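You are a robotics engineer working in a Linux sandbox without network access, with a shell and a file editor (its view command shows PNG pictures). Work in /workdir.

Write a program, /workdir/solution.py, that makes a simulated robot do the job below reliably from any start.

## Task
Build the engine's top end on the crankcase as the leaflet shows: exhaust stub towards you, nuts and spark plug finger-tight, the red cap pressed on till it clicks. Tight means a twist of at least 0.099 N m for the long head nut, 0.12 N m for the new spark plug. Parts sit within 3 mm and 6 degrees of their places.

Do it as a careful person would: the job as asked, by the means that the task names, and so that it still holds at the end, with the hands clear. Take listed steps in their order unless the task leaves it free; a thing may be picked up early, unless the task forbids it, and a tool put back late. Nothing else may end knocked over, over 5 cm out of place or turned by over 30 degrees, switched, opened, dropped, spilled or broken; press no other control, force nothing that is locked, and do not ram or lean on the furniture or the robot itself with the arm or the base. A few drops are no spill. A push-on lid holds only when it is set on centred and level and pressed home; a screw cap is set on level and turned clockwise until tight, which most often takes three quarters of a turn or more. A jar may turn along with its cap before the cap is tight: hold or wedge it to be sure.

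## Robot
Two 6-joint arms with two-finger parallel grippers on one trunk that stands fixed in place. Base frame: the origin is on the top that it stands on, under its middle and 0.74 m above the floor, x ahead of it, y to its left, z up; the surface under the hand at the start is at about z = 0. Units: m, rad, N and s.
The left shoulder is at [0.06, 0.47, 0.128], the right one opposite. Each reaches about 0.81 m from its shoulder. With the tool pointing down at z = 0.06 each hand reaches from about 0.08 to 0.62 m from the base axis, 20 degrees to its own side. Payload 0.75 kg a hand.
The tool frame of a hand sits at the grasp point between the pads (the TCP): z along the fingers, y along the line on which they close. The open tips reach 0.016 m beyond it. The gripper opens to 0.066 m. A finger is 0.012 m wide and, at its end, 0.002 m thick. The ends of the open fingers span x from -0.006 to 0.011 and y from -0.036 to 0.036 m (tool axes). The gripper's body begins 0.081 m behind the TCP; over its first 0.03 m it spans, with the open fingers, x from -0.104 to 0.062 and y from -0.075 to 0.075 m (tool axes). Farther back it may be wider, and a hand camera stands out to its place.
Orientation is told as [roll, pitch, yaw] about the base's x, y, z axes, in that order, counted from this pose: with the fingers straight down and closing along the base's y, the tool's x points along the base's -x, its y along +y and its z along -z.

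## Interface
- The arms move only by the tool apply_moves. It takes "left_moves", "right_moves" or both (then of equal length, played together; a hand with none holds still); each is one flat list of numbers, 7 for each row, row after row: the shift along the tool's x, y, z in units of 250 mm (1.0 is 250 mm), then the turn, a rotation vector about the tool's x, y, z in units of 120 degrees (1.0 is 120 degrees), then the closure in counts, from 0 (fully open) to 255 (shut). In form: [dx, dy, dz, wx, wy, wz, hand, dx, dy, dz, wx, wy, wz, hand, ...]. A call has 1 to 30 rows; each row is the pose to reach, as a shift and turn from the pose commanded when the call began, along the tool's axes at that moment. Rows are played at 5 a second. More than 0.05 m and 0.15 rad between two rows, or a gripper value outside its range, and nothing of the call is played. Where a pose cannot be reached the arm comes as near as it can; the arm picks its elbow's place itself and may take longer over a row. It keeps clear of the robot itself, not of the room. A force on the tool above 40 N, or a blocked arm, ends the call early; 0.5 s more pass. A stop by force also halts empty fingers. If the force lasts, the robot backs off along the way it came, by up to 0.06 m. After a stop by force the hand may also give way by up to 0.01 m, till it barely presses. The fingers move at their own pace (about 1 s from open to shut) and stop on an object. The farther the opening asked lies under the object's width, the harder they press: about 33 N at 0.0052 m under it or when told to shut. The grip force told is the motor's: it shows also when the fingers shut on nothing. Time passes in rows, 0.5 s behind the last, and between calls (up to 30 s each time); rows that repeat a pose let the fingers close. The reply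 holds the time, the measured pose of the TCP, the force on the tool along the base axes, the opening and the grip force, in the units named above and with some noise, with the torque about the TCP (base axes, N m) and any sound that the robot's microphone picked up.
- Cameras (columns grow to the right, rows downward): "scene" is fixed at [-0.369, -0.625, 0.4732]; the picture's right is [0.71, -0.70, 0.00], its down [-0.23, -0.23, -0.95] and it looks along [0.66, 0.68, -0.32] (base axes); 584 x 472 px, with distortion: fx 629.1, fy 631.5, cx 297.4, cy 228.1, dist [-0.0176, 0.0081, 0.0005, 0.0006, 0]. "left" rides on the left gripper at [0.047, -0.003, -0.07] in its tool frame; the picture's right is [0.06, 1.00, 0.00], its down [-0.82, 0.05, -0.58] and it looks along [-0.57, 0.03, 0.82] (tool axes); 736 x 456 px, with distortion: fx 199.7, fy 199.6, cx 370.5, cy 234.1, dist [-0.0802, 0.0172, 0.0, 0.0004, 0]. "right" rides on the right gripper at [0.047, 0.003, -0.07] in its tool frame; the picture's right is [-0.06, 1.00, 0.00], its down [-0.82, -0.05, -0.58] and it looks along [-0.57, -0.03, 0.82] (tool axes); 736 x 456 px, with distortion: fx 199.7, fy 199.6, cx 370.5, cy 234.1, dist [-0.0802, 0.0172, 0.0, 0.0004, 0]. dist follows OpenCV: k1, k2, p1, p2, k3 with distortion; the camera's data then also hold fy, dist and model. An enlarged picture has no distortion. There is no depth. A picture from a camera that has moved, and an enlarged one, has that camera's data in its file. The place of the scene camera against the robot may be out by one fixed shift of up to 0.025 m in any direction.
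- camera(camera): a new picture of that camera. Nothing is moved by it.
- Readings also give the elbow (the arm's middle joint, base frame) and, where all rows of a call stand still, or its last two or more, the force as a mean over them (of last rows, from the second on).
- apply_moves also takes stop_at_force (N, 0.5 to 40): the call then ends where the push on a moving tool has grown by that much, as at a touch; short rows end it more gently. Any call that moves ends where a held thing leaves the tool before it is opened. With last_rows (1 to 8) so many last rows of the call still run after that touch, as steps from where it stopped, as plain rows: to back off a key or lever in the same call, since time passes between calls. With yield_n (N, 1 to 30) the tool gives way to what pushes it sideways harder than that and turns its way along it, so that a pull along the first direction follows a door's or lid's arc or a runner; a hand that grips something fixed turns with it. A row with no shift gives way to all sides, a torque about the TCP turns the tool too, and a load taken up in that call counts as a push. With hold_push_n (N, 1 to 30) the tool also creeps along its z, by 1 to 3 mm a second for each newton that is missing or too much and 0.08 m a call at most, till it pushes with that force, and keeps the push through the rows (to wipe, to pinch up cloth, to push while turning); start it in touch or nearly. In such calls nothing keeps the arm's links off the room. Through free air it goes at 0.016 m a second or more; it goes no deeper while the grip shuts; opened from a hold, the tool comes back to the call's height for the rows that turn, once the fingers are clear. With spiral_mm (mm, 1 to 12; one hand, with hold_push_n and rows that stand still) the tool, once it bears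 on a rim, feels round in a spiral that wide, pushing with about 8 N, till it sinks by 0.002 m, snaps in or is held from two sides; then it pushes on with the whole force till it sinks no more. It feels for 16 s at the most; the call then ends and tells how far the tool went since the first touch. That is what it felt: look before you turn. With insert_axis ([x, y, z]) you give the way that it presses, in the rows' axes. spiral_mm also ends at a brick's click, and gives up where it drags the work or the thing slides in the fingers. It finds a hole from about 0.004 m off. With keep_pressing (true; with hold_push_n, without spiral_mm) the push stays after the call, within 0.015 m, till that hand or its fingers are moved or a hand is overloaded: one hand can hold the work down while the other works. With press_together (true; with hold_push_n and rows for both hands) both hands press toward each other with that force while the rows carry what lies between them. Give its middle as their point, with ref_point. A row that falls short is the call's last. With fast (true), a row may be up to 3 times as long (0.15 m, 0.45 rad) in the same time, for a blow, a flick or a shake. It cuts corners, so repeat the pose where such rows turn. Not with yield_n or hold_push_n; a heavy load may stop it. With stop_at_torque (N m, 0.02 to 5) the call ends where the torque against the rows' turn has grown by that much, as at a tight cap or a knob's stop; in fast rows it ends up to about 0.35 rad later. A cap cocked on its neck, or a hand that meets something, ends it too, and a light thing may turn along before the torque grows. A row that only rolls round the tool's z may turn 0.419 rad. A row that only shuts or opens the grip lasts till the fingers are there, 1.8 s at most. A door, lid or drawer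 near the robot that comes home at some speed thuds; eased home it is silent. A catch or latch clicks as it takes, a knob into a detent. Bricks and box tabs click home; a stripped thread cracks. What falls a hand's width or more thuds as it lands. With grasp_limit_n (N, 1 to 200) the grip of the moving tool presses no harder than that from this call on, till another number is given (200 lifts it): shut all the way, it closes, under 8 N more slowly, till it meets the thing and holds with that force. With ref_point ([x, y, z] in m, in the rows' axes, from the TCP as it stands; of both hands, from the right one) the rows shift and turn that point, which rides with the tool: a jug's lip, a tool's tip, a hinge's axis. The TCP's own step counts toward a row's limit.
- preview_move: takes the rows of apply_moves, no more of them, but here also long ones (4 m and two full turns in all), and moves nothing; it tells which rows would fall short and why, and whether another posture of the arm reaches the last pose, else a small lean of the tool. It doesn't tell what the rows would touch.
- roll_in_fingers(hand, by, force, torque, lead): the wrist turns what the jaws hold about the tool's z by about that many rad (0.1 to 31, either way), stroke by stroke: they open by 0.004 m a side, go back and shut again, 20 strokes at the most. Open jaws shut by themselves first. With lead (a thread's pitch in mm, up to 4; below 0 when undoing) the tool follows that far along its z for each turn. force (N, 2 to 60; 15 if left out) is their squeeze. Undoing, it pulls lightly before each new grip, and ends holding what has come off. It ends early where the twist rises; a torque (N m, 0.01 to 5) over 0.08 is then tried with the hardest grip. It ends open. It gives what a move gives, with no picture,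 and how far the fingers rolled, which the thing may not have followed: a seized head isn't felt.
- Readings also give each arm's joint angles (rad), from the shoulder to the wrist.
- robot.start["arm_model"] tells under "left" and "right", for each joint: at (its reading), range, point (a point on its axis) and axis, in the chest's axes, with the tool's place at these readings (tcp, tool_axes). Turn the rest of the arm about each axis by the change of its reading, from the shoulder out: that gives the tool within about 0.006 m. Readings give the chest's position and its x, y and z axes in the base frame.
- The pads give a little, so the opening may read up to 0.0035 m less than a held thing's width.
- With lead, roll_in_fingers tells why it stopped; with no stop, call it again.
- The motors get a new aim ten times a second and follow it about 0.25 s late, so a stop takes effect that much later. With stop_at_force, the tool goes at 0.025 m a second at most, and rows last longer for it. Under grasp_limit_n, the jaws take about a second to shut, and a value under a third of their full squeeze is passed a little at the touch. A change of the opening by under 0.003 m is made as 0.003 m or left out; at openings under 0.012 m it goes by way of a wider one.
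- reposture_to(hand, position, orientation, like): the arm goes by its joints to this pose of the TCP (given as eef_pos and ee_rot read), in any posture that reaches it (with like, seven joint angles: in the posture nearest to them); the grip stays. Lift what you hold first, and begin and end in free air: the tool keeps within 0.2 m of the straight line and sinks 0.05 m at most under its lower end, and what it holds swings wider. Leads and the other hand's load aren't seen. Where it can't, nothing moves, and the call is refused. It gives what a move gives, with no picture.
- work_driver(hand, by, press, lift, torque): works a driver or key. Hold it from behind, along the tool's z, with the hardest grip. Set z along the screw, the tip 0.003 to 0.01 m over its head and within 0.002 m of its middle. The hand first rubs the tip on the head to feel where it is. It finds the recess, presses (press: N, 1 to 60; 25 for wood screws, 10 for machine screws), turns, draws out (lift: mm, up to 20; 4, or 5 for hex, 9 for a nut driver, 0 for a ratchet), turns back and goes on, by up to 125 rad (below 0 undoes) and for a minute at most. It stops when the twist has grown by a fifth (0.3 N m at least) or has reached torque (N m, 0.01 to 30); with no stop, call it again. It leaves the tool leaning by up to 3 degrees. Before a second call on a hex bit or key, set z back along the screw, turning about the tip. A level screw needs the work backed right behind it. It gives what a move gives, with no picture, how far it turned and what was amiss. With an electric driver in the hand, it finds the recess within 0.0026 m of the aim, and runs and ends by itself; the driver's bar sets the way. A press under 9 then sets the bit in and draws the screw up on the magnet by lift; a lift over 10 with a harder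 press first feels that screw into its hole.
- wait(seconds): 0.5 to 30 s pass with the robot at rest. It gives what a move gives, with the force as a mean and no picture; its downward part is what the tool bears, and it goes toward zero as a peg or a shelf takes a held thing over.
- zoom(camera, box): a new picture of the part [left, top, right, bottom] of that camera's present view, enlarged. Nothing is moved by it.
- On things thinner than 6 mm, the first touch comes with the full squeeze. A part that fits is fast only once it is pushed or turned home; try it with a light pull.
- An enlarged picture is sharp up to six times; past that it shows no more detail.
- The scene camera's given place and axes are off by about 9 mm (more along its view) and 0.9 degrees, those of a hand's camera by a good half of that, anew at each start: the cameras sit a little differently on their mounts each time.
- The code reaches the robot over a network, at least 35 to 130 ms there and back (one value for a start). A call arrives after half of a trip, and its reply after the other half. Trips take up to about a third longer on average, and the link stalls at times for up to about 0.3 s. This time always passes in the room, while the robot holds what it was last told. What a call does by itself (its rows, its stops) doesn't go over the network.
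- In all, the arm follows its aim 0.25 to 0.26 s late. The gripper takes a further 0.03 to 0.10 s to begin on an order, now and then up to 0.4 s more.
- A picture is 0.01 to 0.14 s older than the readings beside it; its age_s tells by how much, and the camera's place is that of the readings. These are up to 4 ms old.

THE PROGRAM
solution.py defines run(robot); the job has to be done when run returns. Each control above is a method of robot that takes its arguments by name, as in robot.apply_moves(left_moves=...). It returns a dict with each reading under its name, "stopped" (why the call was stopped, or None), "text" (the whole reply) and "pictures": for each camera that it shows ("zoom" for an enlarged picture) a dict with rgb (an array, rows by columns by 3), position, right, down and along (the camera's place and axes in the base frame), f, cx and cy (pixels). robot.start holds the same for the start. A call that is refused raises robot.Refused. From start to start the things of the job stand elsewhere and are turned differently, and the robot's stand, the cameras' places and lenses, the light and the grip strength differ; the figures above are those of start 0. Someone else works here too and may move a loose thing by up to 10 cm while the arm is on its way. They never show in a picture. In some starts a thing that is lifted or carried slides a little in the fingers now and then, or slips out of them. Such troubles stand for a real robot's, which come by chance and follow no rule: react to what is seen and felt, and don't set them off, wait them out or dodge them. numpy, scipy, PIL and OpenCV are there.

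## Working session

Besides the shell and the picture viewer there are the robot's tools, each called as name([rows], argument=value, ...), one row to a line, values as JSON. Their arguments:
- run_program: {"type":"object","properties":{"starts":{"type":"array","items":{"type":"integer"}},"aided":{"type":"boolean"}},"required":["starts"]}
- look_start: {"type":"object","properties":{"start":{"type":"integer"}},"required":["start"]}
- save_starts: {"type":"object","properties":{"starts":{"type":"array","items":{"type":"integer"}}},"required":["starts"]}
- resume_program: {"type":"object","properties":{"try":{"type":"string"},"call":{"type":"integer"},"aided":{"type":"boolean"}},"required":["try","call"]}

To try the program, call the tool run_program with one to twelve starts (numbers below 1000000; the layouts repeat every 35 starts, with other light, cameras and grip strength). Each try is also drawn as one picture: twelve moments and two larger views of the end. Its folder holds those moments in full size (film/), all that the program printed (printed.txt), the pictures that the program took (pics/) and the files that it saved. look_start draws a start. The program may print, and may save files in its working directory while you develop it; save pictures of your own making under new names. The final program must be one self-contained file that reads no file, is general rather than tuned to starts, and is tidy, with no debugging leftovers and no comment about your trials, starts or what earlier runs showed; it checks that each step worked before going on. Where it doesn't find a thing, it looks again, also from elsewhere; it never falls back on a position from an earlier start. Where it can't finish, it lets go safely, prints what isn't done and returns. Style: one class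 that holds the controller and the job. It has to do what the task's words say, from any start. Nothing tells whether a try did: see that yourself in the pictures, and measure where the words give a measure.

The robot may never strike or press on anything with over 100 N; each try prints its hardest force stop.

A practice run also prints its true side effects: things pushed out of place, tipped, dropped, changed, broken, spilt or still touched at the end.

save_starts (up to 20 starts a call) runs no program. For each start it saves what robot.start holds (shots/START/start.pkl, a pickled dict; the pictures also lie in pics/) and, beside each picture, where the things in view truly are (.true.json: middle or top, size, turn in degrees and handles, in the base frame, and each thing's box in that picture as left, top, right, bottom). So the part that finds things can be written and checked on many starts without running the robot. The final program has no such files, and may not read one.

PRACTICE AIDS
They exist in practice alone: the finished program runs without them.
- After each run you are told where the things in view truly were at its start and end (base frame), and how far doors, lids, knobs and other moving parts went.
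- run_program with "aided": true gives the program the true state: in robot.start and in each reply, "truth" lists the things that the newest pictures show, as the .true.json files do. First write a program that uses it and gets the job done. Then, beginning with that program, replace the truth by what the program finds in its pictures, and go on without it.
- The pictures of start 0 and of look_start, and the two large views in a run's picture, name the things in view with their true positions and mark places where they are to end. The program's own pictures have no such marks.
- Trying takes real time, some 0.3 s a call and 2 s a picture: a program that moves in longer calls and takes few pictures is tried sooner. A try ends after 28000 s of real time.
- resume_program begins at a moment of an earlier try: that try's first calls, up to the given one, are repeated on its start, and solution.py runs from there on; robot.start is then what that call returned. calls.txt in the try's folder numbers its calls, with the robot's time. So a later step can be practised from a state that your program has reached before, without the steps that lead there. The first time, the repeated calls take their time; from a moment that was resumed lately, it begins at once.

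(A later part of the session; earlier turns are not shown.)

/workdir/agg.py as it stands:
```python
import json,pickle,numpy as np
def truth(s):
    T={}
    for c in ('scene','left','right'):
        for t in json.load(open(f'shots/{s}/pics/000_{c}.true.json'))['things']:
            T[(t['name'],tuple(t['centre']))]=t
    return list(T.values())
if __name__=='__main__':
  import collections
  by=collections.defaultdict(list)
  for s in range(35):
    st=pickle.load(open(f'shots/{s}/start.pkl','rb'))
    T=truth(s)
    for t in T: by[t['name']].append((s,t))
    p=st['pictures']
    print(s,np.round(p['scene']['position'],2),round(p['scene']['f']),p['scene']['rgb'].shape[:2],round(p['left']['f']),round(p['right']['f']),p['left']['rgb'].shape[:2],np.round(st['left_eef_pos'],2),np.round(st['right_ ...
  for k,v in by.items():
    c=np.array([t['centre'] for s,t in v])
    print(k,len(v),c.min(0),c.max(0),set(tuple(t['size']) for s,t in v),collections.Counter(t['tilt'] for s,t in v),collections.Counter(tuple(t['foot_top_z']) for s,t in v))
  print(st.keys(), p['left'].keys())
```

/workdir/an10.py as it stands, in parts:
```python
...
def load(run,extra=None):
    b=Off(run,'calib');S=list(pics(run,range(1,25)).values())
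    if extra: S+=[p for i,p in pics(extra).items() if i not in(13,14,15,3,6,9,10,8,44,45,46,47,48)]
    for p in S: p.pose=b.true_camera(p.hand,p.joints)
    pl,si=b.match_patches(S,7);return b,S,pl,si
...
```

```bash
cd /workdir; cat src/h_hand.py
```

```text
    # ---- choosing grasps ----

    @staticmethod
    def grasp_at(place, azimuth, tilt, depth, width, cost=0.0, ahead=3):
        """The tool's pose in a thing's frame that has the place between the pads, so many millimetres beyond the TCP."""
        pose = frame(np.array(place) * MM, about_z(azimuth) @ about_y(np.radians(tilt)) @ POINT_DOWN)
        return Record(pose=pose @ frame([-ahead * MM, 0, -depth * MM]), width=width * MM, opening=(width + 11) * MM, cost=cost)

    def grasps_for(self, item, tilts):
        quarters = np.arange(4) * np.pi / 2
        if item.kind in ("base gasket", "head gasket", "barrel"):
            radius, height, depth, width = (30, 62, 8, 21.5) if item.kind == "barrel" else (29.5, 1, 13, 17)
            return [self.grasp_at([radius * np.cos(a), radius * np.sin(a), height], a + b, tilt, depth, width, abs(tilt) / 30)
                    for a in quarters for b in quarters[1::2] for tilt in tilts]
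        if item.kind == "head":
            return [self.grasp_at([0, 0, 25], a, tilt, 10, 31, abs(tilt) / 30) for a in quarters[::2] for tilt in tilts]
        station, depth, width = RODS[item.kind]
        if is_upright(item) and item.kind in HEXAGONS:
            station, depth, width = HEXAGONS[item.kind]
            return [self.grasp_at([0, 0, station], a, tilt, depth, width, abs(tilt) / 30, 0) for a in BEARINGS[::4] for tilt in tilts]
        if item.kind == "washer" and item.pose[2, 3] < self.ground(item.pose[None, :3, 3])[0] + 2 * MM:
            depth += 1.6
        if is_upright(item):
            return [self.grasp_at([0, 0, station], a, tilt, depth, width, abs(tilt) / 30) for a in BEARINGS for tilt in tilts]
        top = np.arctan2(item.pose[2, 1], item.pose[2, 0])
        return [self.grasp_at([0, 0, station], top + roll + np.pi * (tilt < 0), tilt, depth + less, width + 2 * (item.kind == "nut"),
                              4 * abs(roll) + less / 3)
                for roll in (0, -0.25, 0.25) for less in (0, 2) for tilt in tilts if abs(tilt) > 30]

    def strain(self, hand, pose, opening, skip, rise=0.0):
        """How awkward a pose is for an arm that has to come down to it upright; infinite where it cannot."""
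        q = self.reach(hand, pose) if pose[2, 2] < -0.5 else None
        above = None if q is None else self.reach_leaning(hand, shifted(pose, rise * UP), 0.04)
        if above is None:
            return np.inf
        gaps = self.gaps(hand, q, opening, skip=skip)
        if gaps.min() < 0.3 * MM:
            return np.inf
        ends = np.minimum(above - JOINT_LOW, JOINT_HIGH - above)
        return np.exp(-gaps / (4 * MM)).sum() * 3 + np.exp(-ends / [0.1, 0.1, 0.2, 0.3, 0.08, 0.2]) @ [2, 2, 6, 2, 2, 2]

    def plan(self, item, goals, tilts, rise=0.0):
        """The best arm, grasp and goal for carrying a thing to one of the goals in one go, or None."""
        known, options, poses = {}, [], [item.pose]
        if item.kind in ("dowel", "nut") and not is_upright(item):
            poses.append(item.pose @ frame(item.shape.middle * 2, about_y(np.pi)))

        def strain(hand, pose, opening, rise):
            key = (hand, rise, (pose.round(4) + 0.0).tobytes())
            if key not in known:
                known[key] = self.strain(hand, pose, opening, [item], rise)
            return known[key]

        for hand in SIDE:
            for pose in poses:
                for grasp in self.grasps_for(thing(item.kind, pose), tilts):
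                    cost = grasp.cost + strain(hand, pose @ grasp.pose, grasp.opening, 0.0)
                    if cost < np.inf:
                        options.append(Record(cost=cost, hand=hand, grasp=grasp, start=pose, goal=None))
        best = None
        for option in sorted(options, key=lambda option: option.cost):
            if best is not None and option.cost > best.cost - 0.5:
                break
            costs = [strain(option.hand, goal @ option.grasp.pose, option.grasp.opening, rise) for goal in goals]
            option.cost, option.goal = option.cost + min(costs), goals[np.argmin(costs)]
            if option.cost < (np.inf if best is None else best.cost) and all(
                    self.shaft(option.hand, pose @ option.grasp.pose, option.grasp.opening, skip=[item]) for pose in (option.start, option.goal)):
                best = option
        if best:
            self.note("plan", item.kind, best.hand, round(best.cost, 2), len(known),
                      self.reach(best.hand, best.start @ best.grasp.pose).round(2), self.reach(best.hand, best.goal @ best.grasp.pose).round(2))
        return best

    # ---- looking from the hand ----

    def show(self, picture, items):
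        pass

    def near(self, item, picture):
        """The other things that may hide a part of this one in a picture."""
        eye, middle = picture.pose[:3, 3], middle_of(item)
        others = []
        loads = [self.in_hand(hand) for hand, arm in self.arms.items() if arm.held is not None and arm.held is not item]
        for other in self.things + loads:
            share = np.clip((middle_of(other) - eye) @ (middle - eye) / np.sum((middle - eye) ** 2), 0, 1)
            if other is not item and np.linalg.norm(eye + share * (middle - eye) - middle_of(other)) < other.shape.radius + item.shape.radius:
                others.append(other)
        return others

    def look_at(self, hand, item, play, reach, drops=(0,)):
        """Fits a thing to a close-up from where the hand is, trying it lower by each drop; tells whether it shows there."""
        picture = self.close_up(hand, carry(item.pose, item.shape.points), reach + 1 * MM)
        before, others, fits = item.pose, self.near(item, picture), []
        for drop in drops:
            item.pose = shifted(before, -drop * MM * UP)
            fits.append((self.fit(item, [picture], play, reach, others) - 0.008 * abs(drop), item.pose))
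        support, item.pose = max(fits, key=lambda fit: fit[0])
        self.note("look", item.kind, [round(fit[0], 2) for fit in fits], (step_between(before @ frame(item.shape.middle), item.pose @ frame(item.shape.middle)) * 1e3).round(1))
        self.show(picture, [item])
        if support < 0.2:
            item.pose = before
        return support >= 0.2

    def in_hand(self, hand):
        """The held thing, put where the hand has it."""
        arm = self.arms[hand]
        arm.held.pose = self.tool(hand) @ arm.grip.pose
        return arm.held

    def holds(self, hand):
        return self.arms[hand].held is not None and self.opening(hand) > 0.55 * self.arms[hand].width

    def check_hold(self, hand):
        if not self.holds(hand):
            raise Trouble(f"the {self.arms[hand].held.kind} slipped out of the fingers")

    def look_in_hand(self, hand):
        """Checks that the thing is still held, and sees how."""
        arm = self.arms[hand]
        self.check_hold(hand)
        item = self.in_hand(hand)
        self.look_at(hand, item, freedom([1.5, 0.7, 1], [1.5, 4, 1.5], self.tool(hand)[:3, :3]), 3 * MM, (0, -3, 3, 6))
        arm.grip.pose = inverse(self.tool(hand)) @ item.pose

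    def top_end(self):
        """The studs and the parts on them as one thing, with the edges that can be relied on."""
        solids, edges = [], []
        for item in [thing("studs", self.engine.pose)] + [item for item in self.things if item.fixed and item.kind in FITTINGS]:
            pose = inverse(self.engine.pose) @ item.pose
            if carry(pose, item.shape.points)[:, 2].max() > 0.135:
                solids += [carry(pose, solid) / MM for solid in item.shape.solids]
                if item.kind in ("studs", "head"):
                    own = item.shape.edges
                    edges.append(np.c_[carry(pose, own[:, :3]) / MM, own[:, 3:6] @ pose[:3, :3].T, own[:, 6] / MM])
        return thing("studs", self.engine.pose, shape(solids, edges))

    def sight_engine(self, hand, guess):
        """Where the engine stands as this arm sees it from where it is."""
        top = self.top_end()
        top.pose = guess
        picture = self.close_up(hand, carry(top.pose, top.shape.edges[:, :3]), 4 * MM)
        load = [self.in_hand(hand)] if self.arms[hand].held is not None else []
        support = self.fit(top, [picture], freedom([2, 2, 1], [0.2, 0.2, 0.7]), 4 * MM, load)
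        self.note("studs", round(support, 2), (step_between(guess @ frame([0, 0, .17]), top.pose @ frame([0, 0, .17])) * 1e3).round(1))
        self.show(picture, [top])
        return top.pose if support > 0.2 else guess

    # ---- taking up and setting down ----

    def pick(self, item, option):
        hand, grasp, arm = option.hand, option.grasp, self.arms[option.hand]
        item.pose = option.start
        self.set_opening(hand, grasp.opening)
        self.travel(hand, self.free_air_over(hand, item.pose @ grasp.pose)[-1])
        if not self.look_at(hand, item, self.play_of(item, 3), 7 * MM):
            raise Trouble(f"the {item.kind} is no longer where it was")
        above = carry(item.pose, item.shape.points)[:, 2].max() - carry(item.pose @ grasp.pose, [0, 0, 16 * MM])[2] + 6 * MM
        self.glide(hand, shifted(item.pose @ grasp.pose, above * UP))
        if not self.look_at(hand, item, self.play_of(item, 1.5), 4 * MM):
            raise Trouble(f"the {item.kind} is no longer where it was")
        self.settle(hand, shifted(item.pose @ grasp.pose, above * UP), sideways=1.2 * MM, upwards=2.5 * MM, tilt=0.02, tries=3)
        self.glide(hand, shifted(item.pose @ grasp.pose, 1 * MM * UP))
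        self.settle(hand, item.pose @ grasp.pose, [0, 0, 10 * MM], sideways=0.7 * MM, upwards=0.7 * MM)
        self.look_at(hand, item, self.play_of(item, 1), 2 * MM)
        grip = inverse(self.tool(hand)) @ item.pose
        self.set_opening(hand, 0)
        self.note("closed", self.opening(hand), (step_between(inverse(grasp.pose), grip) * 1e3).round(1))
        if not 0.68 * grasp.width < self.opening(hand) < grasp.width + 3 * MM:
            self.set_opening(hand, grasp.opening)
            raise Trouble(f"the fingers missed the {item.kind}")
        across = grip[:3, :3] @ grasp.pose[:3, 1]
        grip = frame(axes=turn(np.cross(across, [0, 1, 0]) * [1, 0, 1])) @ grip
        grip[1, 3] -= (grip @ grasp.pose)[1, 3]
        self.forget(item)
        arm.held, arm.grip, arm.width, arm.origin = item, thing(item.kind, grip), grasp.width, item.pose
        self.rise(hand)

    def let_go(self, hand):
        arm = self.arms[hand]
        self.relax(hand)
        item = self.in_hand(hand)
        self.set_opening(hand, arm.width + 9 * MM)
        self.things.append(item)
        arm.held = arm.grip = None
        return item

    def set_down(self, hand, goal):
        arm = self.arms[hand]
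        self.travel(hand, self.free_air_over(hand, goal @ inverse(arm.grip.pose))[-1])
        self.look_in_hand(hand)
        pose, foot = goal @ inverse(arm.grip.pose), arm.grip.pose[:3, 3]
        self.glide(hand, shifted(pose, 6 * MM * UP))
        self.settle(hand, shifted(pose, 4 * MM * UP), foot, sideways=3 * MM, upwards=1.5 * MM, tries=3)
        self.press(hand, shifted(pose, (self.tool(hand) - pose)[:3, 3] * [1, 1, 0]), foot, 1.5)
        item = self.let_go(hand)
        item.pose, item.merit = frame([*item.pose[:2, 3], goal[2, 3]], goal[:3, :3]), np.inf
        self.rise(hand)

    def free_spots(self, item):
        """Places on the bench with room for a thing, the roomy ones between the arms first."""
        spots = np.array([(x, y, 0.005) for x in np.arange(0.08, 0.45, 0.02) for y in np.arange(-0.3, 0.36, 0.02)])
        room = np.min([distance_to(other, spots) for other in self.things if other is not item], 0) - item.shape.radius
        merit = np.where(room > 0.018, 3 * np.minimum(room, 0.06) - 0.5 * np.abs(spots[:, 1]), -np.inf)
        chosen = []
        while len(chosen) < 12 and merit.max() > -np.inf:
            chosen.append(spots[merit.argmax(), :2])
            merit[np.linalg.norm(spots[:, :2] - chosen[-1], axis=1) < 0.06] = -np.inf
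        return chosen

    def relay(self, item, goals, tilts, rise):
        """The best way to set a thing down where an arm can take it on to the goals: upright, or else lying where it can be stood up."""
        spots, options = self.free_spots(item), []
        for spot in spots:
            first = self.plan(item, turned_about(frame([*spot, 0], goals[0][:3, :3]), 24 if item.kind in RODS else len(goals)), SLANTS)
            self.forget(item)
            second = first and self.plan(thing(item.kind, first.goal), goals, tilts, rise)
            self.things.append(item)
            if second:
                first.cost += second.cost
                options.append(first)
            if len(options) >= 3 and min(option.cost for option in options) < 3 + len(options):
                break
        if not options and not is_upright(item):
            roll = np.arctan2(item.pose[2, 1], -item.pose[2, 0])
            options = [self.plan(item, [self.resting(item.kind, spot, yaw, True, roll).pose for yaw in BEARINGS], (-105, -90, -75, 75, 90, 105))
                       for spot in spots[:4]]
        return min(filter(None, options), key=lambda option: option.cost, default=None)

    def fetch(self, kind, goals, tilts, rise):
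        """Takes up a thing of a kind so that it can be brought to one of the goals; tells the hand and the goal."""
        for attempt in range(4):
            item = self.locate(kind)
            direct = self.plan(item, goals, tilts, rise)
            relay = None if direct and (direct.cost < 7 or attempt) else self.relay(item, goals, tilts, rise)
            if direct and (relay is None or direct.cost < relay.cost + 2):
                self.pick(item, direct)
                return direct.hand, direct.goal
            if relay is None:
                item.merit = -1.0
                raise Trouble(f"no arm gets at the {kind}")
            self.pick(item, relay)
            self.set_down(relay.hand, relay.goal)
        raise Trouble(f"the {kind} could not be brought within reach")
```

```bash
cd /workdir; cat src/i_job.py
```

```text
    # ---- getting the parts onto the engine ----

    def lookout(self, hand, pose):
        """Joint readings in the free air near a pose from which the engine shows best past the hand and its load."""
        arm, top, options = self.arms[hand], self.top_end(), []
        for aside in [np.zeros(2), *circle(0.04)[::3], *circle(0.07)[::3]]:
            path = self.shaft(hand, shifted(pose, [*aside, 0]), self.opening(hand), arm.grip, least=-np.inf)
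            if path:
                view = self.view(hand, path[-1])
                tool = self.true_tool(hand, path[-1])
                view.fingers = fingers_of(tool, arm.width)
                shown = len(self.visible_edges(top, view, [thing(arm.held.kind, tool @ arm.grip.pose)], 4 * MM)[0])
                options.append((min(shown / 200, 1) - 4 * np.linalg.norm(aside) + 2 * min(path[-1][2] - EASY_ELBOW, 0), path[-1]))
        if not options:
            raise Trouble(f"the {hand} arm does not get over the engine")
        return max(options, key=lambda option: option[0])[1]

    def line_up(self, hand, goal, entry):
        """Brings the held part just over where it meets the engine; tells the tool's pose for each height of the part."""
        arm = self.arms[hand]

        def tool_for(height):
            return engine @ frame([*goal[:2, 3], height], goal[:3, :3]) @ inverse(arm.grip.pose)

        engine = self.engine.pose
        self.travel(hand, self.lookout(hand, tool_for(entry + 3 * MM)))
        self.look_in_hand(hand)
        engine = self.sight_engine(hand, engine)
        self.descend(hand, tool_for(entry + 5 * MM))
        self.settle(hand, tool_for(entry + 3.5 * MM), arm.grip.pose[:3, 3], sideways=1 * MM, upwards=1.5 * MM, tries=3)
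        self.look_in_hand(hand)
        if arm.held.kind not in LARGE:
            engine = self.sight_engine(hand, engine)
        self.settle(hand, tool_for(entry + 2.5 * MM), arm.grip.pose[:3, 3])
        return tool_for

    def lower(self, hand, pose):
        """Lowers the held part by a short way in one step of the joints; tells how far above the pose it stays."""
        foot = self.arms[hand].grip.pose[:3, 3]
        self.step_joints(hand, self.correction(hand, pose, foot, np.array([0.5, 0.5, 1, 12, 12, 12]) * MM)[1], False)
        self.check_hold(hand)
        miss = carry(self.tool(hand), foot) - carry(pose, foot)
        self.note("lowered", (miss * 1e3).round(1), self.reading[hand + "_ft_force"])
        return miss[2]

    def thread_on(self, hand, tool_for, entry):
        """Gets the held part past the height at which it meets the engine, trying round about where it bears on something."""
        arm = self.arms[hand]
        enough = FITTINGS[arm.held.kind].enough * MM
        for k in range(9):
            aside = np.array([np.cos(2.4 * k), np.sin(2.4 * k), 0]) * 0.9 * MM * np.sqrt(k)
            if k:
                self.glide(hand, shifted(tool_for(entry + 7 * MM), aside))
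                if k % 3 == 0:
                    self.look_in_hand(hand)
                self.settle(hand, shifted(tool_for(entry + 3 * MM), aside), arm.grip.pose[:3, 3])
            for depth in enough + np.array([3, 7]) * MM:
                if depth - self.lower(hand, shifted(tool_for(entry - depth), aside)) > enough:
                    return
        raise Trouble(f"the {arm.held.kind} does not go on")

    def put_on(self, step):
        """Fetches a step's part and leaves it on the engine; tells the hand, which is still round it."""
        fitting = FITTINGS[step.kind]
        entry, height = fitting.entry * MM, step.seat[2] + step.clear
        goals = turned_about(self.engine.pose @ frame([*step.seat[:2], height]), fitting.alike)
        hand, goal = self.fetch(step.kind, goals, fitting.tilts, entry + 3 * MM - height)
        arm = self.arms[hand]
        if step.kind in TORQUES:
            goal = goal @ frame(axes=about_z(self.joints_for(hand, goal @ inverse(arm.grip.pose))[5] + STROKE - 0.2))
        goal = inverse(self.engine.pose) @ goal
        tool_for = self.line_up(hand, goal, entry)
        self.thread_on(hand, tool_for, entry)
        self.heard = ""
        if step.kind in TORQUES:
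            self.twist(hand, self.tool(hand), STROKE)
        elif step.clear:
            self.follow(hand, self.line_to(hand, tool_for(height)))
        else:
            for force in (6, 14, 20, 26, 32) if step.kind == "cap" else (4,):
                if not self.has_clicked():
                    self.press(hand, tool_for(height), arm.grip.pose[:3, 3], force)
        self.check_hold(hand)
        step.part = self.let_go(hand)
        step.part.fixed = True
        if step.kind in TORQUES:
            step.part.pose = levelled(step.part.pose)
        else:
            step.part.pose = self.engine.pose @ frame(step.seat, goal[:3, :3])
        return hand

    # ---- pressing parts home ----

    def has_clicked(self):
        return "snap" in self.heard or "click" in self.heard

    def height_over_seat(self, hand, part, engine):
        """How far a part is seen above its seat, given where this arm sees the engine; None where it does not show."""
        seat = engine @ inverse(self.engine.pose) @ part.pose
        seen = thing(part.kind, shifted(seat, 1 * MM * UP))
        self.forget(part)
        found = self.look_at(hand, seen, freedom([0.7, 0.7, 3], [1, 1, 0.3]), 4 * MM, (0, -5))
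        self.things.append(part)
        self.note("over seat", part.kind, found, round((middle_of(seen) - carry(seat, part.shape.middle))[2] * 1e3, 1))
        return (middle_of(seen) - carry(seat, part.shape.middle))[2] if found else None

    def check_seat(self, hand, step):
        """How far a step's part stands above its seat; the step is undone where two looks do not show it there."""
        for look in range(2):
            if look or hand is None:
                hand = self.hover_over(middle_of(step.part)[:2] - [0.05, 0])
            height = self.height_over_seat(hand, step.part, self.sight_engine(hand, self.engine.pose))
            if height is not None:
                return height
        self.forget(step.part)
        step.part = None
        raise Trouble(f"the {step.kind} is not on the engine")

    def pressing_pose(self, part):
        """The arm and the pose with which the fingertips best bear on a part, the point that bears, and the way down to it."""
        opening, top = PRESSINGS[part.kind][0] * MM, part.shape.edges[:, 2].max()
        options = []
        for tilt in (-38,) if part.pose[2, 3] < PISTON_TOP * MM and part.kind == "dowel" else (0, -15, 15, -28, -38, -50):
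            tip = np.array([3.5 - 4 * np.sign(tilt), 0, 16]) * MM
            for azimuth in BEARINGS[::6 if part.kind == "barrel" else 1]:
                pose = part.pose @ frame(top * UP, about_z(azimuth) @ about_y(np.radians(tilt)) @ POINT_DOWN) @ frame(-tip)
                options += [(self.strain(hand, shifted(pose, -MM * UP), opening + 5 * MM, [part], 0.012) + abs(tilt) / 30, hand, pose, tip)
                            for hand in SIDE]
        for cost, hand, pose, tip in sorted(options, key=lambda option: option[0]):
            path = cost < np.inf and self.shaft(hand, shifted(pose, 10 * MM * UP), opening + 10 * MM, skip=[part])
            if path:
                self.note("press home", part.kind, hand, round(cost, 1), round(pose[2, 2], 2))
                return hand, pose, tip, path[::-1]
        raise Trouble(f"no arm gets at the {part.kind} to press it home")

    def press_home(self, part):
        """Presses a part home with the fingertips, harder each time, till it is felt and seen or heard to be there."""
        opening, forces = PRESSINGS[part.kind][0] * MM, PRESSINGS[part.kind][1]
        hand, pose, tip, path = self.pressing_pose(part)
        self.set_opening(hand, opening + 10 * MM)
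        self.travel(hand, path[0])
        engine = self.sight_engine(hand, self.engine.pose)
        pose = engine @ inverse(self.engine.pose) @ pose
        self.glide(hand, shifted(pose, 12 * MM * UP))
        for force in forces:
            self.settle(hand, shifted(pose, 10 * MM * UP), tip)
            self.set_opening(hand, opening)
            short = self.press(hand, pose, tip, force)
            self.relax(hand)
            self.set_opening(hand, opening + 10 * MM)
            self.glide(hand, shifted(pose, 12 * MM * UP))
            height = self.height_over_seat(hand, part, engine)
            felt, seen = abs(short) < 2.2 * MM, height is not None and height < 1.8 * MM
            if self.has_clicked() if part.kind == "cap" else (felt and seen or force == forces[-1] and (felt or seen)):
                return self.rise(hand)
        raise Trouble(f"the {part.kind} does not go home")

    # ---- screwing ----

    def twist(self, hand, pose, roll):
        """Turns the wrist to a roll while bearing down lightly at a pose; tells whether a rising torque stopped it."""
        aim = self.aim_for(hand, self.joints_for(hand, shifted(pose, -1.5 * MM * UP)), 0)
        aim[5] = roll
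        stopped = self.play(hand, self.rows_along(hand, [aim]), stop_at_torque=0.1)
        self.note("twist", round(roll - self.told_joints(hand)[5], 2), round(self.opening(hand) * 1e3, 1),
                  (step_between(pose, self.tool(hand))[:3] * 1e3).round(1), self.reading[hand + "_wrist_torque"][2], self.told_joints(hand)[[2, 4]].round(2))
        return bool(stopped) or abs(self.reading[hand + "_wrist_torque"][2]) > 0.15

    def see_hexagon(self, hand, part):
        """Sees between the open fingers how high a nut or plug stands on its thread and how it is turned."""
        picture = self.close_up(hand, carry(part.pose, part.shape.points), 6 * MM)
        rivals = [thing(part.kind, shifted(pose, rise * MM * UP)) for rise in (0, -2.5, 2.5) for pose in turned_about(part.pose, 24)[:4]]
        for k, rival in enumerate(rivals):
            rival.support = self.fit(rival, [picture], freedom([1, 1, 1.5], [0, 0, 6]), 3 * MM, self.near(part, picture)) - 0.02 * (k > 0)
        best = max(rivals, key=lambda rival: rival.support)
        self.note("hexagon", round(best.support, 2), rivals.index(best) if best is rivals[0] else "*", (carry(inverse(self.engine.pose), best.pose[:3, 3]) * 1e3).round(1),
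                  round(step_between(part.pose, best.pose)[5], 2))
        self.show(picture, [best])
        if best.support > 0.3:
            part.pose = best.pose
        return best.support > 0.3

    def take_hold(self, hand, step, ahead, roll):
        """Closes the fingers on two flats of a part on its thread, with the wrist at a roll or just past it; tells the pose."""
        part = step.part
        station, depth, _ = HEXAGONS[part.kind]
        height = max(part.pose[2, 3] - 1 * MM * (1 + 2 * (part.kind == "nut")), self.engine.pose[2, 3] + step.seat[2] + 2 * MM * (part.kind == "nut"))
        level = frame([*part.pose[:2, 3], height + (station + depth) * MM], part.pose[:3, :3])
        poses = [pose @ frame(axes=POINT_DOWN) @ frame([-ahead, 0, 0]) for pose in turned_about(level, 6)]
        pose = min(poses, key=lambda pose: (self.joints_for(hand, pose)[5] - roll) % (2 * np.pi))
        self.anchor(hand, self.aim_for(hand, self.joints_for(hand, pose), 0))
        self.settle(hand, pose, [0, 0, depth * MM], sideways=0.6 * MM, tries=5)
        self.set_opening(hand, 0)
        return pose

    def open_round(self, hand, part):
        self.relax(hand)
        self.set_opening(hand, (HEXAGONS[part.kind][2] + 10) * MM)

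    def stroke(self, hand, step, way=1):
        """Turns a part on its thread as far as the wrist goes; tells whether it came up against something."""
        pose = self.take_hold(hand, step, 0.0, -STROKE - 0.1 if way > 0 else STROKE - 1)
        grip = inverse(self.tool(hand)) @ step.part.pose
        stopped = self.twist(hand, pose, way * STROKE)
        step.part.pose = frame(step.part.pose[:3, 3] - way * 0.8 * MM * UP * (not stopped), levelled(self.tool(hand) @ grip)[:3, :3])
        self.open_round(hand, step.part)
        return stopped

    def tighten(self, hand, step):
        """Turns a part on in small steps till the wrist feels its torque beyond the joint's own friction; tells whether it did."""
        middle = frame([3 * MM, 0, 0])
        pose = self.take_hold(hand, step, middle[0, 3], min(self.told_joints(hand)[5], 1.2) - 0.5)
        torques, tight = [], False
        for angle in np.arange(0.04, 0.8, 0.04):
            goal = pose @ middle @ frame(axes=about_z(angle)) @ inverse(middle)
            self.play(hand, [self.aim_for(hand, self.joints_for(hand, goal), 0)] * 3)
            torques.append(self.reading[hand + "_wrist_torque"][2])
            tight = len(torques) > 2 and np.mean(torques[-3:]) > TORQUES[step.kind] + WRIST_FRICTION + 0.04 - 0.08 * angle
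            if tight:
                break
        self.note("tighten", tight, torques, round(self.opening(hand) * 1e3, 1), self.heard)
        self.open_round(hand, step.part)
        return tight

    def screw_down(self, hand, step):
        """Turns a nut or plug that sits on its thread down to its seat and tight."""
        part = step.part
        if hand is None:
            option = self.plan(part, [part.pose], (0,))
            if option is None:
                raise Trouble(f"no arm gets at the {part.kind} to turn it")
            hand = option.hand
            self.set_opening(hand, option.grasp.opening)
            self.descend(hand, shifted(part.pose @ option.grasp.pose, 2 * MM * UP))
        resisting, unseen = False, 0
        for count in range(18):
            unseen = 0 if self.see_hexagon(hand, part) else unseen + 1
            if unseen == 2:
                self.rise(hand)
                self.check_seat(hand, step)
                raise Trouble(f"the {part.kind} does not show between the fingers")
            if resisting or count > 10:
                if self.tighten(hand, step):
                    self.see_hexagon(hand, part)
                    if part.pose[2, 3] - self.engine.pose[2, 3] - step.seat[2] < 3.2 * MM:
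                        return self.rise(hand)
                    self.stroke(hand, step, -1)
                self.see_hexagon(hand, part)
            resisting = self.stroke(hand, step)
        raise Trouble(f"the {part.kind} does not get tight")

    # ---- the job ----

    def make_fast(self, hand, step):
        """Sees to it that a part on the engine is home; the hand is the one still round it, or None."""
        if step.kind in TORQUES:
            return self.screw_down(hand, step)
        if hand is not None:
            self.rise(hand)
        if step.kind == "dowel" and hand is not None:
            return self.press_home(step.part)
        height = self.check_seat(hand, step)
        if not self.has_clicked() if step.kind == "cap" else step.kind in PRESSINGS and height > 1.8 * MM:
            self.press_home(step.part)

    def recover(self):
        """Gets both hands empty and into free air; a held thing goes back to where it was taken from."""
        for hand, arm in self.arms.items():
            self.relax(hand)
            if not self.holds(hand):
                arm.held = arm.grip = None
                if arm.closure == 255:
                    self.set_opening(hand, self.opening(hand) + 10 * MM)
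            self.rise(hand)
        for hand, arm in self.arms.items():
            if arm.held is not None:
                self.set_down(hand, arm.origin)

    def persist(self, action, *arguments):
        """Tries an action up to six times, clearing the hands between tries."""
        for attempt in range(6):
            try:
                if attempt:
                    self.recover()
                return action(*arguments)
            except (Trouble, self.robot.Refused) as trouble:
                self.note("TROUBLE", trouble)
                if attempt == 5:
                    raise

    def get_ready(self):
        """Calibrates the arms and finds everything."""
        survey = self.survey()
        self.calibrate(survey)
        self.find_fixtures(survey)
        for hand in SIDE:
            self.relax(hand)
        close = self.inspect_bench()
        self.adjust_errors(survey + close, *self.match_patches(survey + close, 5), 0.0016)
        self.find_fixtures(survey + close)
        self.take_stock(close)

    def do_step(self, step):
        self.make_fast(self.put_on(step) if step.part is None else None, step)

    def withdraw(self):
        self.recover()
        for hand in SIDE:
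            self.park(hand)

    def build(self):
        """Does the leaflet's steps in their order, and ends with the hands clear."""
        steps = [Record(kind=kind, seat=np.array(seat) * MM, clear=clear * MM, part=None) for kind, seat, clear in STEPS]
        try:
            self.persist(self.get_ready)
            while steps:
                self.note("==== STEP", len(STEPS) - len(steps), steps[0].kind)
                self.persist(self.do_step, steps[0])
                steps.pop(0)
        except (Trouble, self.robot.Refused) as trouble:
            print(f"Stopped: {trouble}. Not done: {', '.join(step.kind for step in steps)}.")
        try:
            self.persist(self.withdraw)
        except (Trouble, self.robot.Refused) as trouble:
            print(f"The hands could not be drawn back: {trouble}.")


def run(robot):
    EngineBuilder(robot).build()
```

```bash
cd /workdir; cat off.py an47.py ed.py lg.sh; cat solution.py
```

```text
"""offline planning world from the true layouts"""
from dev import *
import agg
class Sim(Off):
    verbose=False
    def __init__(s,layout):
        super().__init__('024_start14','s6');s.tried=[];s.log=[]
        for a in s.arms.values(): a.held=a.grip=None;a.errors=a.errors*0
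        s.things=pickle.load(open(f'/workdir/v/world{layout}.pkl','rb'))
        for t in s.things:
            if t.kind in SHAPES: t.shape=SHAPES[t.kind]
        s.engine=[t for t in s.things if t.kind=='crankcase'][0]
    def note(s,*a):
        if s.verbose: print(*a)
    def opening(s,hand): return s.gap
    def locate(s,kind): return s.target
    def pick(s,item,o):
        item.pose=o.start;a=s.arms[o.hand];s.gap=o.grasp.width;s.forget(item)
        a.held,a.grip=item,thing(item.kind,inverse(o.grasp.pose));s.log.append((o.hand[0],round(o.cost,1)))
        try: s.route(o.hand,s.free_air_over(o.hand,o.start@o.grasp.pose)[-1],s.free_air_over(o.hand,o.goal@o.grasp.pose)[-1])
        except Trouble as e: s.log.append(str(e))
    def set_down(s,hand,goal):
        a=s.arms[hand];a.held.pose=goal;s.things.append(a.held);a.held=a.grip=None
    def seat(s,k,item=None):
        kind,seat,clear=STEPS[k]
        if item is None: item=next((t for t in s.things if t.kind==kind and not t.fixed),None)
        if item is not None: s.forget(item)
        s.things.append(thing(kind,s.engine.pose@frame(np.array(seat)*MM),fixed=True))
    def attempt(s,k,item):
        kind,seat,clear=STEPS[k];f=FITTINGS[kind];s.log=[];s.target=item;h=(seat[2]+clear)*MM;pose=item.pose
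        goals=turned_about(s.engine.pose@frame([seat[0]*MM,seat[1]*MM,h]),f.alike)
        try:
            hand,_=s.fetch(kind,goals,f.tilts,f.entry*MM+3*MM-h)
            s.arms[hand].held=s.arms[hand].grip=None;s.things.append(item)
        except Trouble as e: s.log.append('FAIL '+str(e))
        item.pose=pose;s.tried=[]
        return s.log
from off import *
import sys
for L in sorted(int(f[7:-4]) for f in glob.glob('v/world*.pkl'))[int(sys.argv[1])::2]:
    b=Sim(L);t0=time.time();out=[]
    for k in range(18):
        kind=STEPS[k][0];it=next((t for t in b.things if t.kind==kind and not t.fixed),None)
        if it is not None:
            log=b.attempt(k,it)
            if any(isinstance(l,str) or l[1]>12 for l in log): out.append((k,kind,*middle_of(it)[:2].round(3),log))
        else: out.append((k,kind,'none'))
        b.seat(k,it)
    print(L,b.engine.pose[:2,3].round(3),round(time.time()-t0),out,flush=True)
def sub(p,a,b):
    p='/workdir/src/'+p;s=open(p).read();assert a in s,(p,a);open(p,'w').write(s.replace(a,b))
def between(p,a,b,new):
    p='/workdir/src/'+p;s=open(p).read();i=s.index(a);j=s.index(b,i) if b else len(s);open(p,'w').write(s[:i]+new+s[j:])
#!/bin/bash
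# lg.sh RUN FROMSTEP [TOSTEP] [exclude regex]
awk -v a="$2" -v b="${3:-99}" '/==== STEP/{for(i=1;i<=NF;i++) if($i=="STEP") k=$(i+1)} k!="" && k>=a && k<=b' /workdir/runs/$1/log.txt | grep -vE "found|CHECKPOINT|${4:-settled}" | sed -E 's/ +/ /g; s/\[ /[/g; s/ \]/]/g' | cut -c1-${W:-150}
import sys; sys.path.insert(0,'/workdir')
from dev import *
def run(robot):
    b=Dev(robot)
    try: b.get_ready(); b.checkpoint('ready')
    except Exception: b.note(traceback.format_exc()); print('CRASH')
    b.done()
```

```bash
cd /workdir
cat > an51.py <<'E'
import pickle,sys,numpy as np,collections
C=pickle.load(open(f'runs/{sys.argv[1]}/calls.pkl','rb'))
t=0;tot=collections.Counter();n=collections.Counter()
for c in C:
    r=c['reply'];k=c['name']
    if k=='apply_moves':
        m=c['args'].get('left_moves') or c['args'].get('right_moves');k+=' grip' if len(m)==7 and not any(m[:6]) else (' twist' if 'stop_at_torque' in c['args'] else ' long' if len(m)>70 else ' short')
    n[k]+=1
    if 't' in r: tot[k]+=r['t']-t;t=r['t']
for k in n: print(k,n[k],round(tot[k]))
print(t)
E
python an51.py 027_start0; ls -la --time-style=full-iso runs/027_start0/{state_*,calls.pkl,p/0001.pkl} 2>/dev/null| awk '{print $7,$9}' | head; grep -hE "leaves|left the|slip|thud|heard" runs/02[2-7]_start*/calls_full.txt | cut -c1-260 | head -20
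```

```text
apply_moves long 192 797
apply_moves short 368 624
camera 31 0
reposture_to 723 777
zoom 379 0
apply_moves grip 228 298
apply_moves twist 80 383
2878.1
10:15:33.240379296 runs/027_start0/calls.pkl
09:07:47.185966340 runs/027_start0/p/0001.pkl
221 apply_moves {} 339.5 ['stops so far: 1, the hardest at 47 N', 'stopped in row 8 (left hand): the held thing left the tool; the commanded pose is now the measured one']
227 apply_moves {} 346.7 ['stops so far: 1, the hardest at 47 N', 'stopped in row 9 (left hand): the held thing left the tool; the commanded pose is now the measured one']
233 apply_moves {} 355.3 ['stops so far: 1, the hardest at 47 N', 'stopped in row 8 (left hand): the held thing left the tool; the commanded pose is now the measured one']
452 apply_moves {} 652.6 ['heard: thud']
241 apply_moves {} 366.5 ['stopped in row 10 (left hand): the held thing left the tool; the commanded pose is now the measured one']
1009 apply_moves {} 1428.4 ['heard: snap']
1384 reposture_to {'hand': 'left', 'position': [0.32250023548155565, 0.011944231560035715, 0.2063119153438625], 'orientation': [0.0004767846115465435, 0.03030529093405132, 1.398603912981973], 'like': [1.0428760167576188, 0.6774939437860923, 0.0, 0.616145012315
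1990 apply_moves {} 2865.1 ['heard: snap', 'stops so far: 7, the hardest at 40 N']
508 apply_moves {} 697.3 ['heard: thud', 'stopped in row 10 (left hand): the held thing left the tool; the commanded pose is now the measured one']
241 apply_moves {} 363.2 ['heard: thud', 'stopped in row 9 (left hand): the held thing left the tool; the commanded pose is now the measured one']
```

```bash
cd /workdir; grep -nE "left the tool|thud" runs/02[2-7]_start*/calls_full.txt | cut -c1-120; cat an44.py; python an44.py 027_start3 left 500 509; python an44.py 027_start8 left 236 242;  python an44.py 024_start1 left 236 242
```

```text
runs/022_start0/calls_full.txt:154:221 apply_moves {} 339.5 ['stops so far: 1, the hardest at 47 N', 'stopped in row 8 (
runs/022_start0/calls_full.txt:159:227 apply_moves {} 346.7 ['stops so far: 1, the hardest at 47 N', 'stopped in row 9 (
runs/022_start0/calls_full.txt:164:233 apply_moves {} 355.3 ['stops so far: 1, the hardest at 47 N', 'stopped in row 8 (
runs/023_start1/calls_full.txt:329:452 apply_moves {} 652.6 ['heard: thud']
runs/024_start1/calls_full.txt:160:241 apply_moves {} 366.5 ['stopped in row 10 (left hand): the held thing left the too
runs/027_start0/calls_full.txt:1085:1384 reposture_to {'hand': 'left', 'position': [0.32250023548155565, 0.0119442315600
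runs/027_start3/calls_full.txt:368:508 apply_moves {} 697.3 ['heard: thud', 'stopped in row 10 (left hand): the held thi
runs/027_start8/calls_full.txt:167:241 apply_moves {} 363.2 ['heard: thud', 'stopped in row 9 (left hand): the held thin
import sys,pickle,numpy as np
run,h,a,b=sys.argv[1],sys.argv[2],int(sys.argv[3]),int(sys.argv[4])
C=pickle.load(open(f'runs/{run}/calls.pkl','rb'))
for c in C:
    if a<=c['n']<=b and 't' in c['reply']:
        r=c['reply'];print(c['n'],c['name'],len(c['args'].get(h+'_moves',[]))//7,r['t'],r[h+'_eef_pos'],r[h+'_ee_rot'],r[h+'_opening'],r[h+'_finger_force'],r[h+'_ft_force'],r.get('heard'))
501 apply_moves 2 681.8 [0.417, 0.386, 0.03] [-0.009, 0.011, 1.927] 0.0276 0.0 [0.4, -0.6, 6.4] None
502 reposture_to 0 682.6 [0.4178, 0.3864, 0.0291] [-0.012, 0.011, 1.929] 0.0276 0.1 [4.8, -0.7, -3.2] None
503 reposture_to 0 683.4 [0.4171, 0.3866, 0.0291] [-0.008, 0.007, 1.935] 0.0276 0.1 [4.0, -0.8, -4.4] None
505 apply_moves 1 684.5 [0.4159, 0.387, 0.0293] [-0.004, 0.004, 1.935] 0.0156 33.1 [-2.7, 0.6, -0.2] None
506 apply_moves 10 687.1 [0.4143, 0.3865, 0.1048] [-0.008, 0.007, 1.936] 0.0156 32.5 [0.1, 0.4, -10.0] None
507 apply_moves 30 694.2 [0.3239, 0.1163, 0.2644] [0.023, -0.016, -2.154] 0.0156 33.4 [-10.1, 15.8, -11.9] None
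508 apply_moves 10 697.3 [0.2638, 0.0751, 0.2156] [0.014, 0.0, -3.107] 0.0 25.5 [-5.8, 11.4, -7.2] thud
509 reposture_to 0 698.1 [0.2642, 0.0753, 0.2157] [0.012, 0.002, -3.107] 0.0 26.1 [3.7, -8.8, 3.9] None
236 reposture_to 0 355.6 [0.1716, 0.3274, 0.0291] [0.029, 0.021, 1.337] 0.0279 0.0 [5.5, -3.5, 3.2] None
237 reposture_to 0 356.3 [0.1729, 0.3254, 0.0304] [0.023, 0.023, 1.339] 0.0279 0.0 [-4.4, 6.5, -1.9] None
239 apply_moves 1 357.4 [0.1736, 0.3247, 0.0307] [0.024, 0.026, 1.339] 0.0156 27.9 [-5.0, 3.5, 0.7] None
240 apply_moves 10 360.0 [0.173, 0.3245, 0.1013] [0.028, 0.032, 1.328] 0.0156 27.6 [0.5, -0.9, -10.3] None
241 apply_moves 30 363.2 [0.1964, 0.2718, 0.1835] [-0.019, 0.037, 0.286] 0.0 22.2 [-0.4, 0.4, -1.6] thud
242 reposture_to 0 364.0 [0.1967, 0.272, 0.1835] [-0.017, 0.035, 0.286] 0.0 21.8 [3.5, -1.4, 1.7] None
236 reposture_to 0 360.8 [0.4051, 0.236, 0.07] [-0.004, 0.021, -1.573] 0.0327 0.0 [8.2, -6.0, 1.6] None
237 reposture_to 0 361.6 [0.4055, 0.236, 0.0703] [-0.002, 0.021, -1.581] 0.0327 0.1 [-4.7, 1.5, -3.4] None
238 reposture_to 0 362.3 [0.406, 0.2355, 0.0712] [0.0, 0.019, -1.576] 0.0327 0.1 [-4.5, 2.4, -4.3] None
240 apply_moves 1 363.4 [0.4062, 0.2353, 0.0714] [0.002, 0.019, -1.571] 0.0202 27.1 [-0.2, 0.6, 0.2] None
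241 apply_moves 12 366.5 [0.4068, 0.2355, 0.138] [0.0, 0.021, -1.571] 0.0 21.1 [-0.8, 0.7, -0.6] None
242 reposture_to 0 367.2 [0.4068, 0.2355, 0.138] [0.002, 0.023, -1.571] 0.0 21.9 [-2.7, 3.6, -3.6] None
```

```bash
cd /workdir; W=150 ./lg.sh 027_start3 6 6 | head -40; W=150 ./lg.sh 027_start8 2 2 | head -50
```

```text
[491 p136] ==== STEP 6 head gasket
[495 p137] examine head gasket [0.84] True [0.3893 0.3812 0.0162]
[495 p137] plan head gasket left 2.15 72 [-0.22 0.22 1.99 -0.01 0.92 -2.15] [-1.07 0.43 1.2 -0. 1.5 2.04]
[498 p138] look head gasket [0.84] [0.6 -1.3 -0.4 0. 0. 1.8]
[500 p139] look head gasket [0.84] [-0. -0.2 0.2 0. 0. -1.4]
[504 p140] look head gasket [0.84] [-0.8 0.2 0.1 0. 0. -2.4]
[505 p140] closed 0.0156 [-0.3 0.1 -0.6 -1. 3.6 5.6]
[508 p140] stopped left stopped in row 10 (left hand): the held thing left the tool; the commanded pose is now the measured one
[509 p140] TROUBLE the left arm was stopped on its way
[553 p158] board 0.83 0.55 [0.3433 -0.1743 -0.0011] 0.67693794
[553 p158] head 0.52 0.49 [0.1584 -0.021 -0.002] 0.122641936
[591 p176] board 0.85 0.6 [0.343 -0.1738 -0.0004] 0.6724266
[591 p176] head 0.42 0.52 [0.1581 -0.0208 -0.0016] 0.117849946
[629 p194] board 0.83 0.49 [0.3437 -0.1746 -0.0006] 0.66948783
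[629 p194] head 0.45 0.49 [0.1585 -0.0213 -0.0012] 0.12355119
[671 p212] board 0.81 0.61 [0.3431 -0.1744 -0.0006] 0.6666736
[671 p212] head 0.42 0.52 [0.1583 -0.0212 -0.0022] 0.1196671
[709 p230] board 0.83 0.72 [0.3431 -0.1741 -0.0005] 0.6808119
[709 p230] head 0.56 0.53 [0.1578 -0.0203 0.0019] 0.1263276
[747 p248] board 0.82 0.67 [0.3428 -0.1749 -0.0007] 0.66779613
[747 p248] head 0.55 0.54 [0.1593 -0.0216 0.0015] 0.12940845
[789 p266] board 0.82 0.7 [0.3425 -0.1745 -0.0007] 0.6711173
[789 p266] head 0.52 0.47 [0.1579 -0.021 -0.0022] 0.12549585
[827 p284] board 0.82 0.68 [0.3425 -0.1743 -0.0006] 0.6664716
[827 p284] head 0.48 0.45 [0.1583 -0.021 -0.0014] 0.11082105
[865 p302] board 0.83 0.54 [0.3428 -0.1746 -0.001] 0.6719409
[865 p302] head 0.53 0.43 [0.1599 -0.0208 -0.0006] 0.12335004
[907 p320] board 0.82 0.49 [0.3426 -0.1739 -0.0008] 0.6705688
[907 p320] head 0.54 0.46 [0.1585 -0.0209 -0.0014] 0.11748822
[945 p338] board 0.83 0.58 [0.343 -0.174 -0.0003] 0.67070764
[945 p338] head 0.45 0.42 [0.1592 -0.0197 0.0005] 0.11425115
[983 p356] board 0.84 0.55 [0.3434 -0.1743 -0.001] 0.6757188
[983 p356] head 0.5 0.5 [0.1582 -0.0213 -0.0012] 0.12277512
[1025 p374] board 0.83 0.6 [0.3429 -0.1739 -0.0004] 0.6732439
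[1025 p374] head 0.44 0.5 [0.1588 -0.0212 -0.0007] 0.12424517
[1063 p392] board 0.82 0.57 [0.3428 -0.174 -0.0005] 0.66956145
[1063 p392] head 0.45 0.47 [0.1581 -0.0211 -0.0017] 0.11332944
[1101 p410] board 0.84 0.53 [0.3435 -0.1742 -0.0008] 0.6741318
[1101 p410] head 0.49 0.51 [0.1587 -0.0209 -0.0007] 0.11111887
[1107 p410] done
[222 p70] ==== STEP 2 base gasket
[226 p71] examine base gasket [0.83] True [0.1497 0.3325 0.0169]
[226 p71] plan base gasket left 2.45 60 [-0.86 -0.32 2.63 -0.05 0.84 -2.17] [-1.14 0.36 1.38 -0.05 1.41 2.]
[229 p72] look base gasket [0.81] [-0.9 -0.4 -0.5 0. 0. -0.]
[231 p73] look base gasket [0.83] [0.2 -0.3 0.4 0. 0. 0.1]
[238 p74] look base gasket [0.83] [-0. -0.2 0.3 0. 0. 0.1]
[239 p74] closed 0.0156 [-0.5 0.6 0.1 -3.6 0.1 -1.3]
[241 p74] stopped left stopped in row 9 (left hand): the held thing left the tool; the commanded pose is now the measured one
[242 p74] TROUBLE the left arm was stopped on its way
[286 p92] board 0.83 0.53 [0.2937 -0.1757 -0.0006] 0.6748997
[286 p92] stub [(0.32, 0.73), (0.26, 0.24), (0.31, 0.07), (0.25, 0.24)]
[286 p92] barrel 0.72 0.32 [0.3363 0.2259 0.0009] 0.0607024
[286 p92] head 0.45 0.49 [0.0576 0.1943 0.0018] 0.11712015
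[286 p92] head gasket 0.58 0.41 [0.1831 0.3084 -0.0005] 0.09035963
[286 p92] head gasket 0.55 0.55 [0.368 0.3599 0.0166] 0.8304763
[286 p92] base gasket 0.58 0.41 [0.1831 0.3084 -0.0005] 0.09035963
[289 p93] examine base gasket [0.29] True [0.1819 0.3104 0.0014]
[326 p111] board 0.81 0.5 [0.2925 -0.1757 0.] 0.665362
[326 p111] stub [(0.44, 0.87), (0.34, 0.12), (0.43, 0.11), (0.33, 0.05)]
[326 p111] barrel 0.73 0.44 [0.3364 0.2272 0.0018] 0.083501995
[326 p111] head 0.48 0.46 [0.0573 0.1953 -0.0001] 0.11043459
[326 p111] head gasket 0.65 0.3 [0.1843 0.3089 0.0168] 0.10584518
[326 p111] head gasket 0.55 0.43 [0.3684 0.3609 0.0146] 0.8497043
[326 p111] base gasket 0.65 0.3 [0.1843 0.3089 0.0168] 0.10584518
[329 p112] examine base gasket [0.36] True [0.1847 0.3095 0.0182]
[329 p112] plan base gasket left 2.06 52 [-0.77 -0.23 2.54 -0.05 0.84 0.32] [-1.13 0.36 1.37 -0.05 1.42 -1.13]
[332 p113] look base gasket [0.26] [0. -1.7 0.1 0. 0. -4.4]
[334 p114] look base gasket [0.29] [0.3 0.3 -0.1 0. 0. -0.2]
[337 p115] look base gasket [0.3] [0.3 -0.7 -0.1 0. 0. -0.4]
[338 p115] closed 0.0 [-1.1 -0.3 0.5 1.9 -1.5 1.7]
[339 p115] TROUBLE the fingers missed the base gasket
[346 p116] examine base gasket [0.35] True [0.1847 0.3079 0.0183]
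[346 p116] plan base gasket left 2.32 60 [-0.77 -0.22 2.54 -0.05 0.84 0.31] [-1.13 0.36 1.37 -0.05 1.42 -1.13]
[349 p117] look base gasket [0.27] [0.1 0.3 0.1 0. 0. -3.8]
[351 p118] look base gasket [0.29] [0.5 -0.1 -0.1 0. 0. -3.8]
[356 p119] look base gasket [0.3] [-0.2 0.3 -0.2 0. 0. 3.4]
[357 p119] closed 0.0 [1.1 -0.3 -0. -2.9 7.5 0.5]
[358 p119] TROUBLE the fingers missed the base gasket
[365 p120] examine base gasket [0.36] True [0.1848 0.3088 0.0183]
[365 p120] plan base gasket left 2.16 56 [-0.77 -0.22 2.54 -0.05 0.84 0.32] [-1.13 0.36 1.37 -0.05 1.42 -1.13]
[368 p121] look base gasket [0.26] [-0.4 -1.2 0. 0. 0. -15.2]
[370 p122] look base gasket [0.29] [0.8 -0. -0.1 0. 0. 9.8]
[373 p123] look base gasket [0.3] [0. 0.2 0. 0. 0. 0.6]
[374 p123] closed 0.0 [0.2 -0.2 0.1 -2.9 -4.2 -1.2]
[375 p123] TROUBLE the fingers missed the base gasket
[382 p124] examine base gasket [0.34] True [0.1844 0.3078 0.0188]
[382 p124] plan base gasket left 2.32 60 [-1.05 -0.26 2.57 -0.05 0.84 0.03] [-1.14 0.36 1.38 -0.05 1.41 2.]
[385 p125] look base gasket [0.33] [0.5 0.4 0.1 0. 0. 1.6]
[387 p126] look base gasket [0.36] [0.6 -0.1 0.2 0. 0. 8.5]
[391 p127] look base gasket [0.37] [-0. -0.3 -0.2 0. 0. 2.9]
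```

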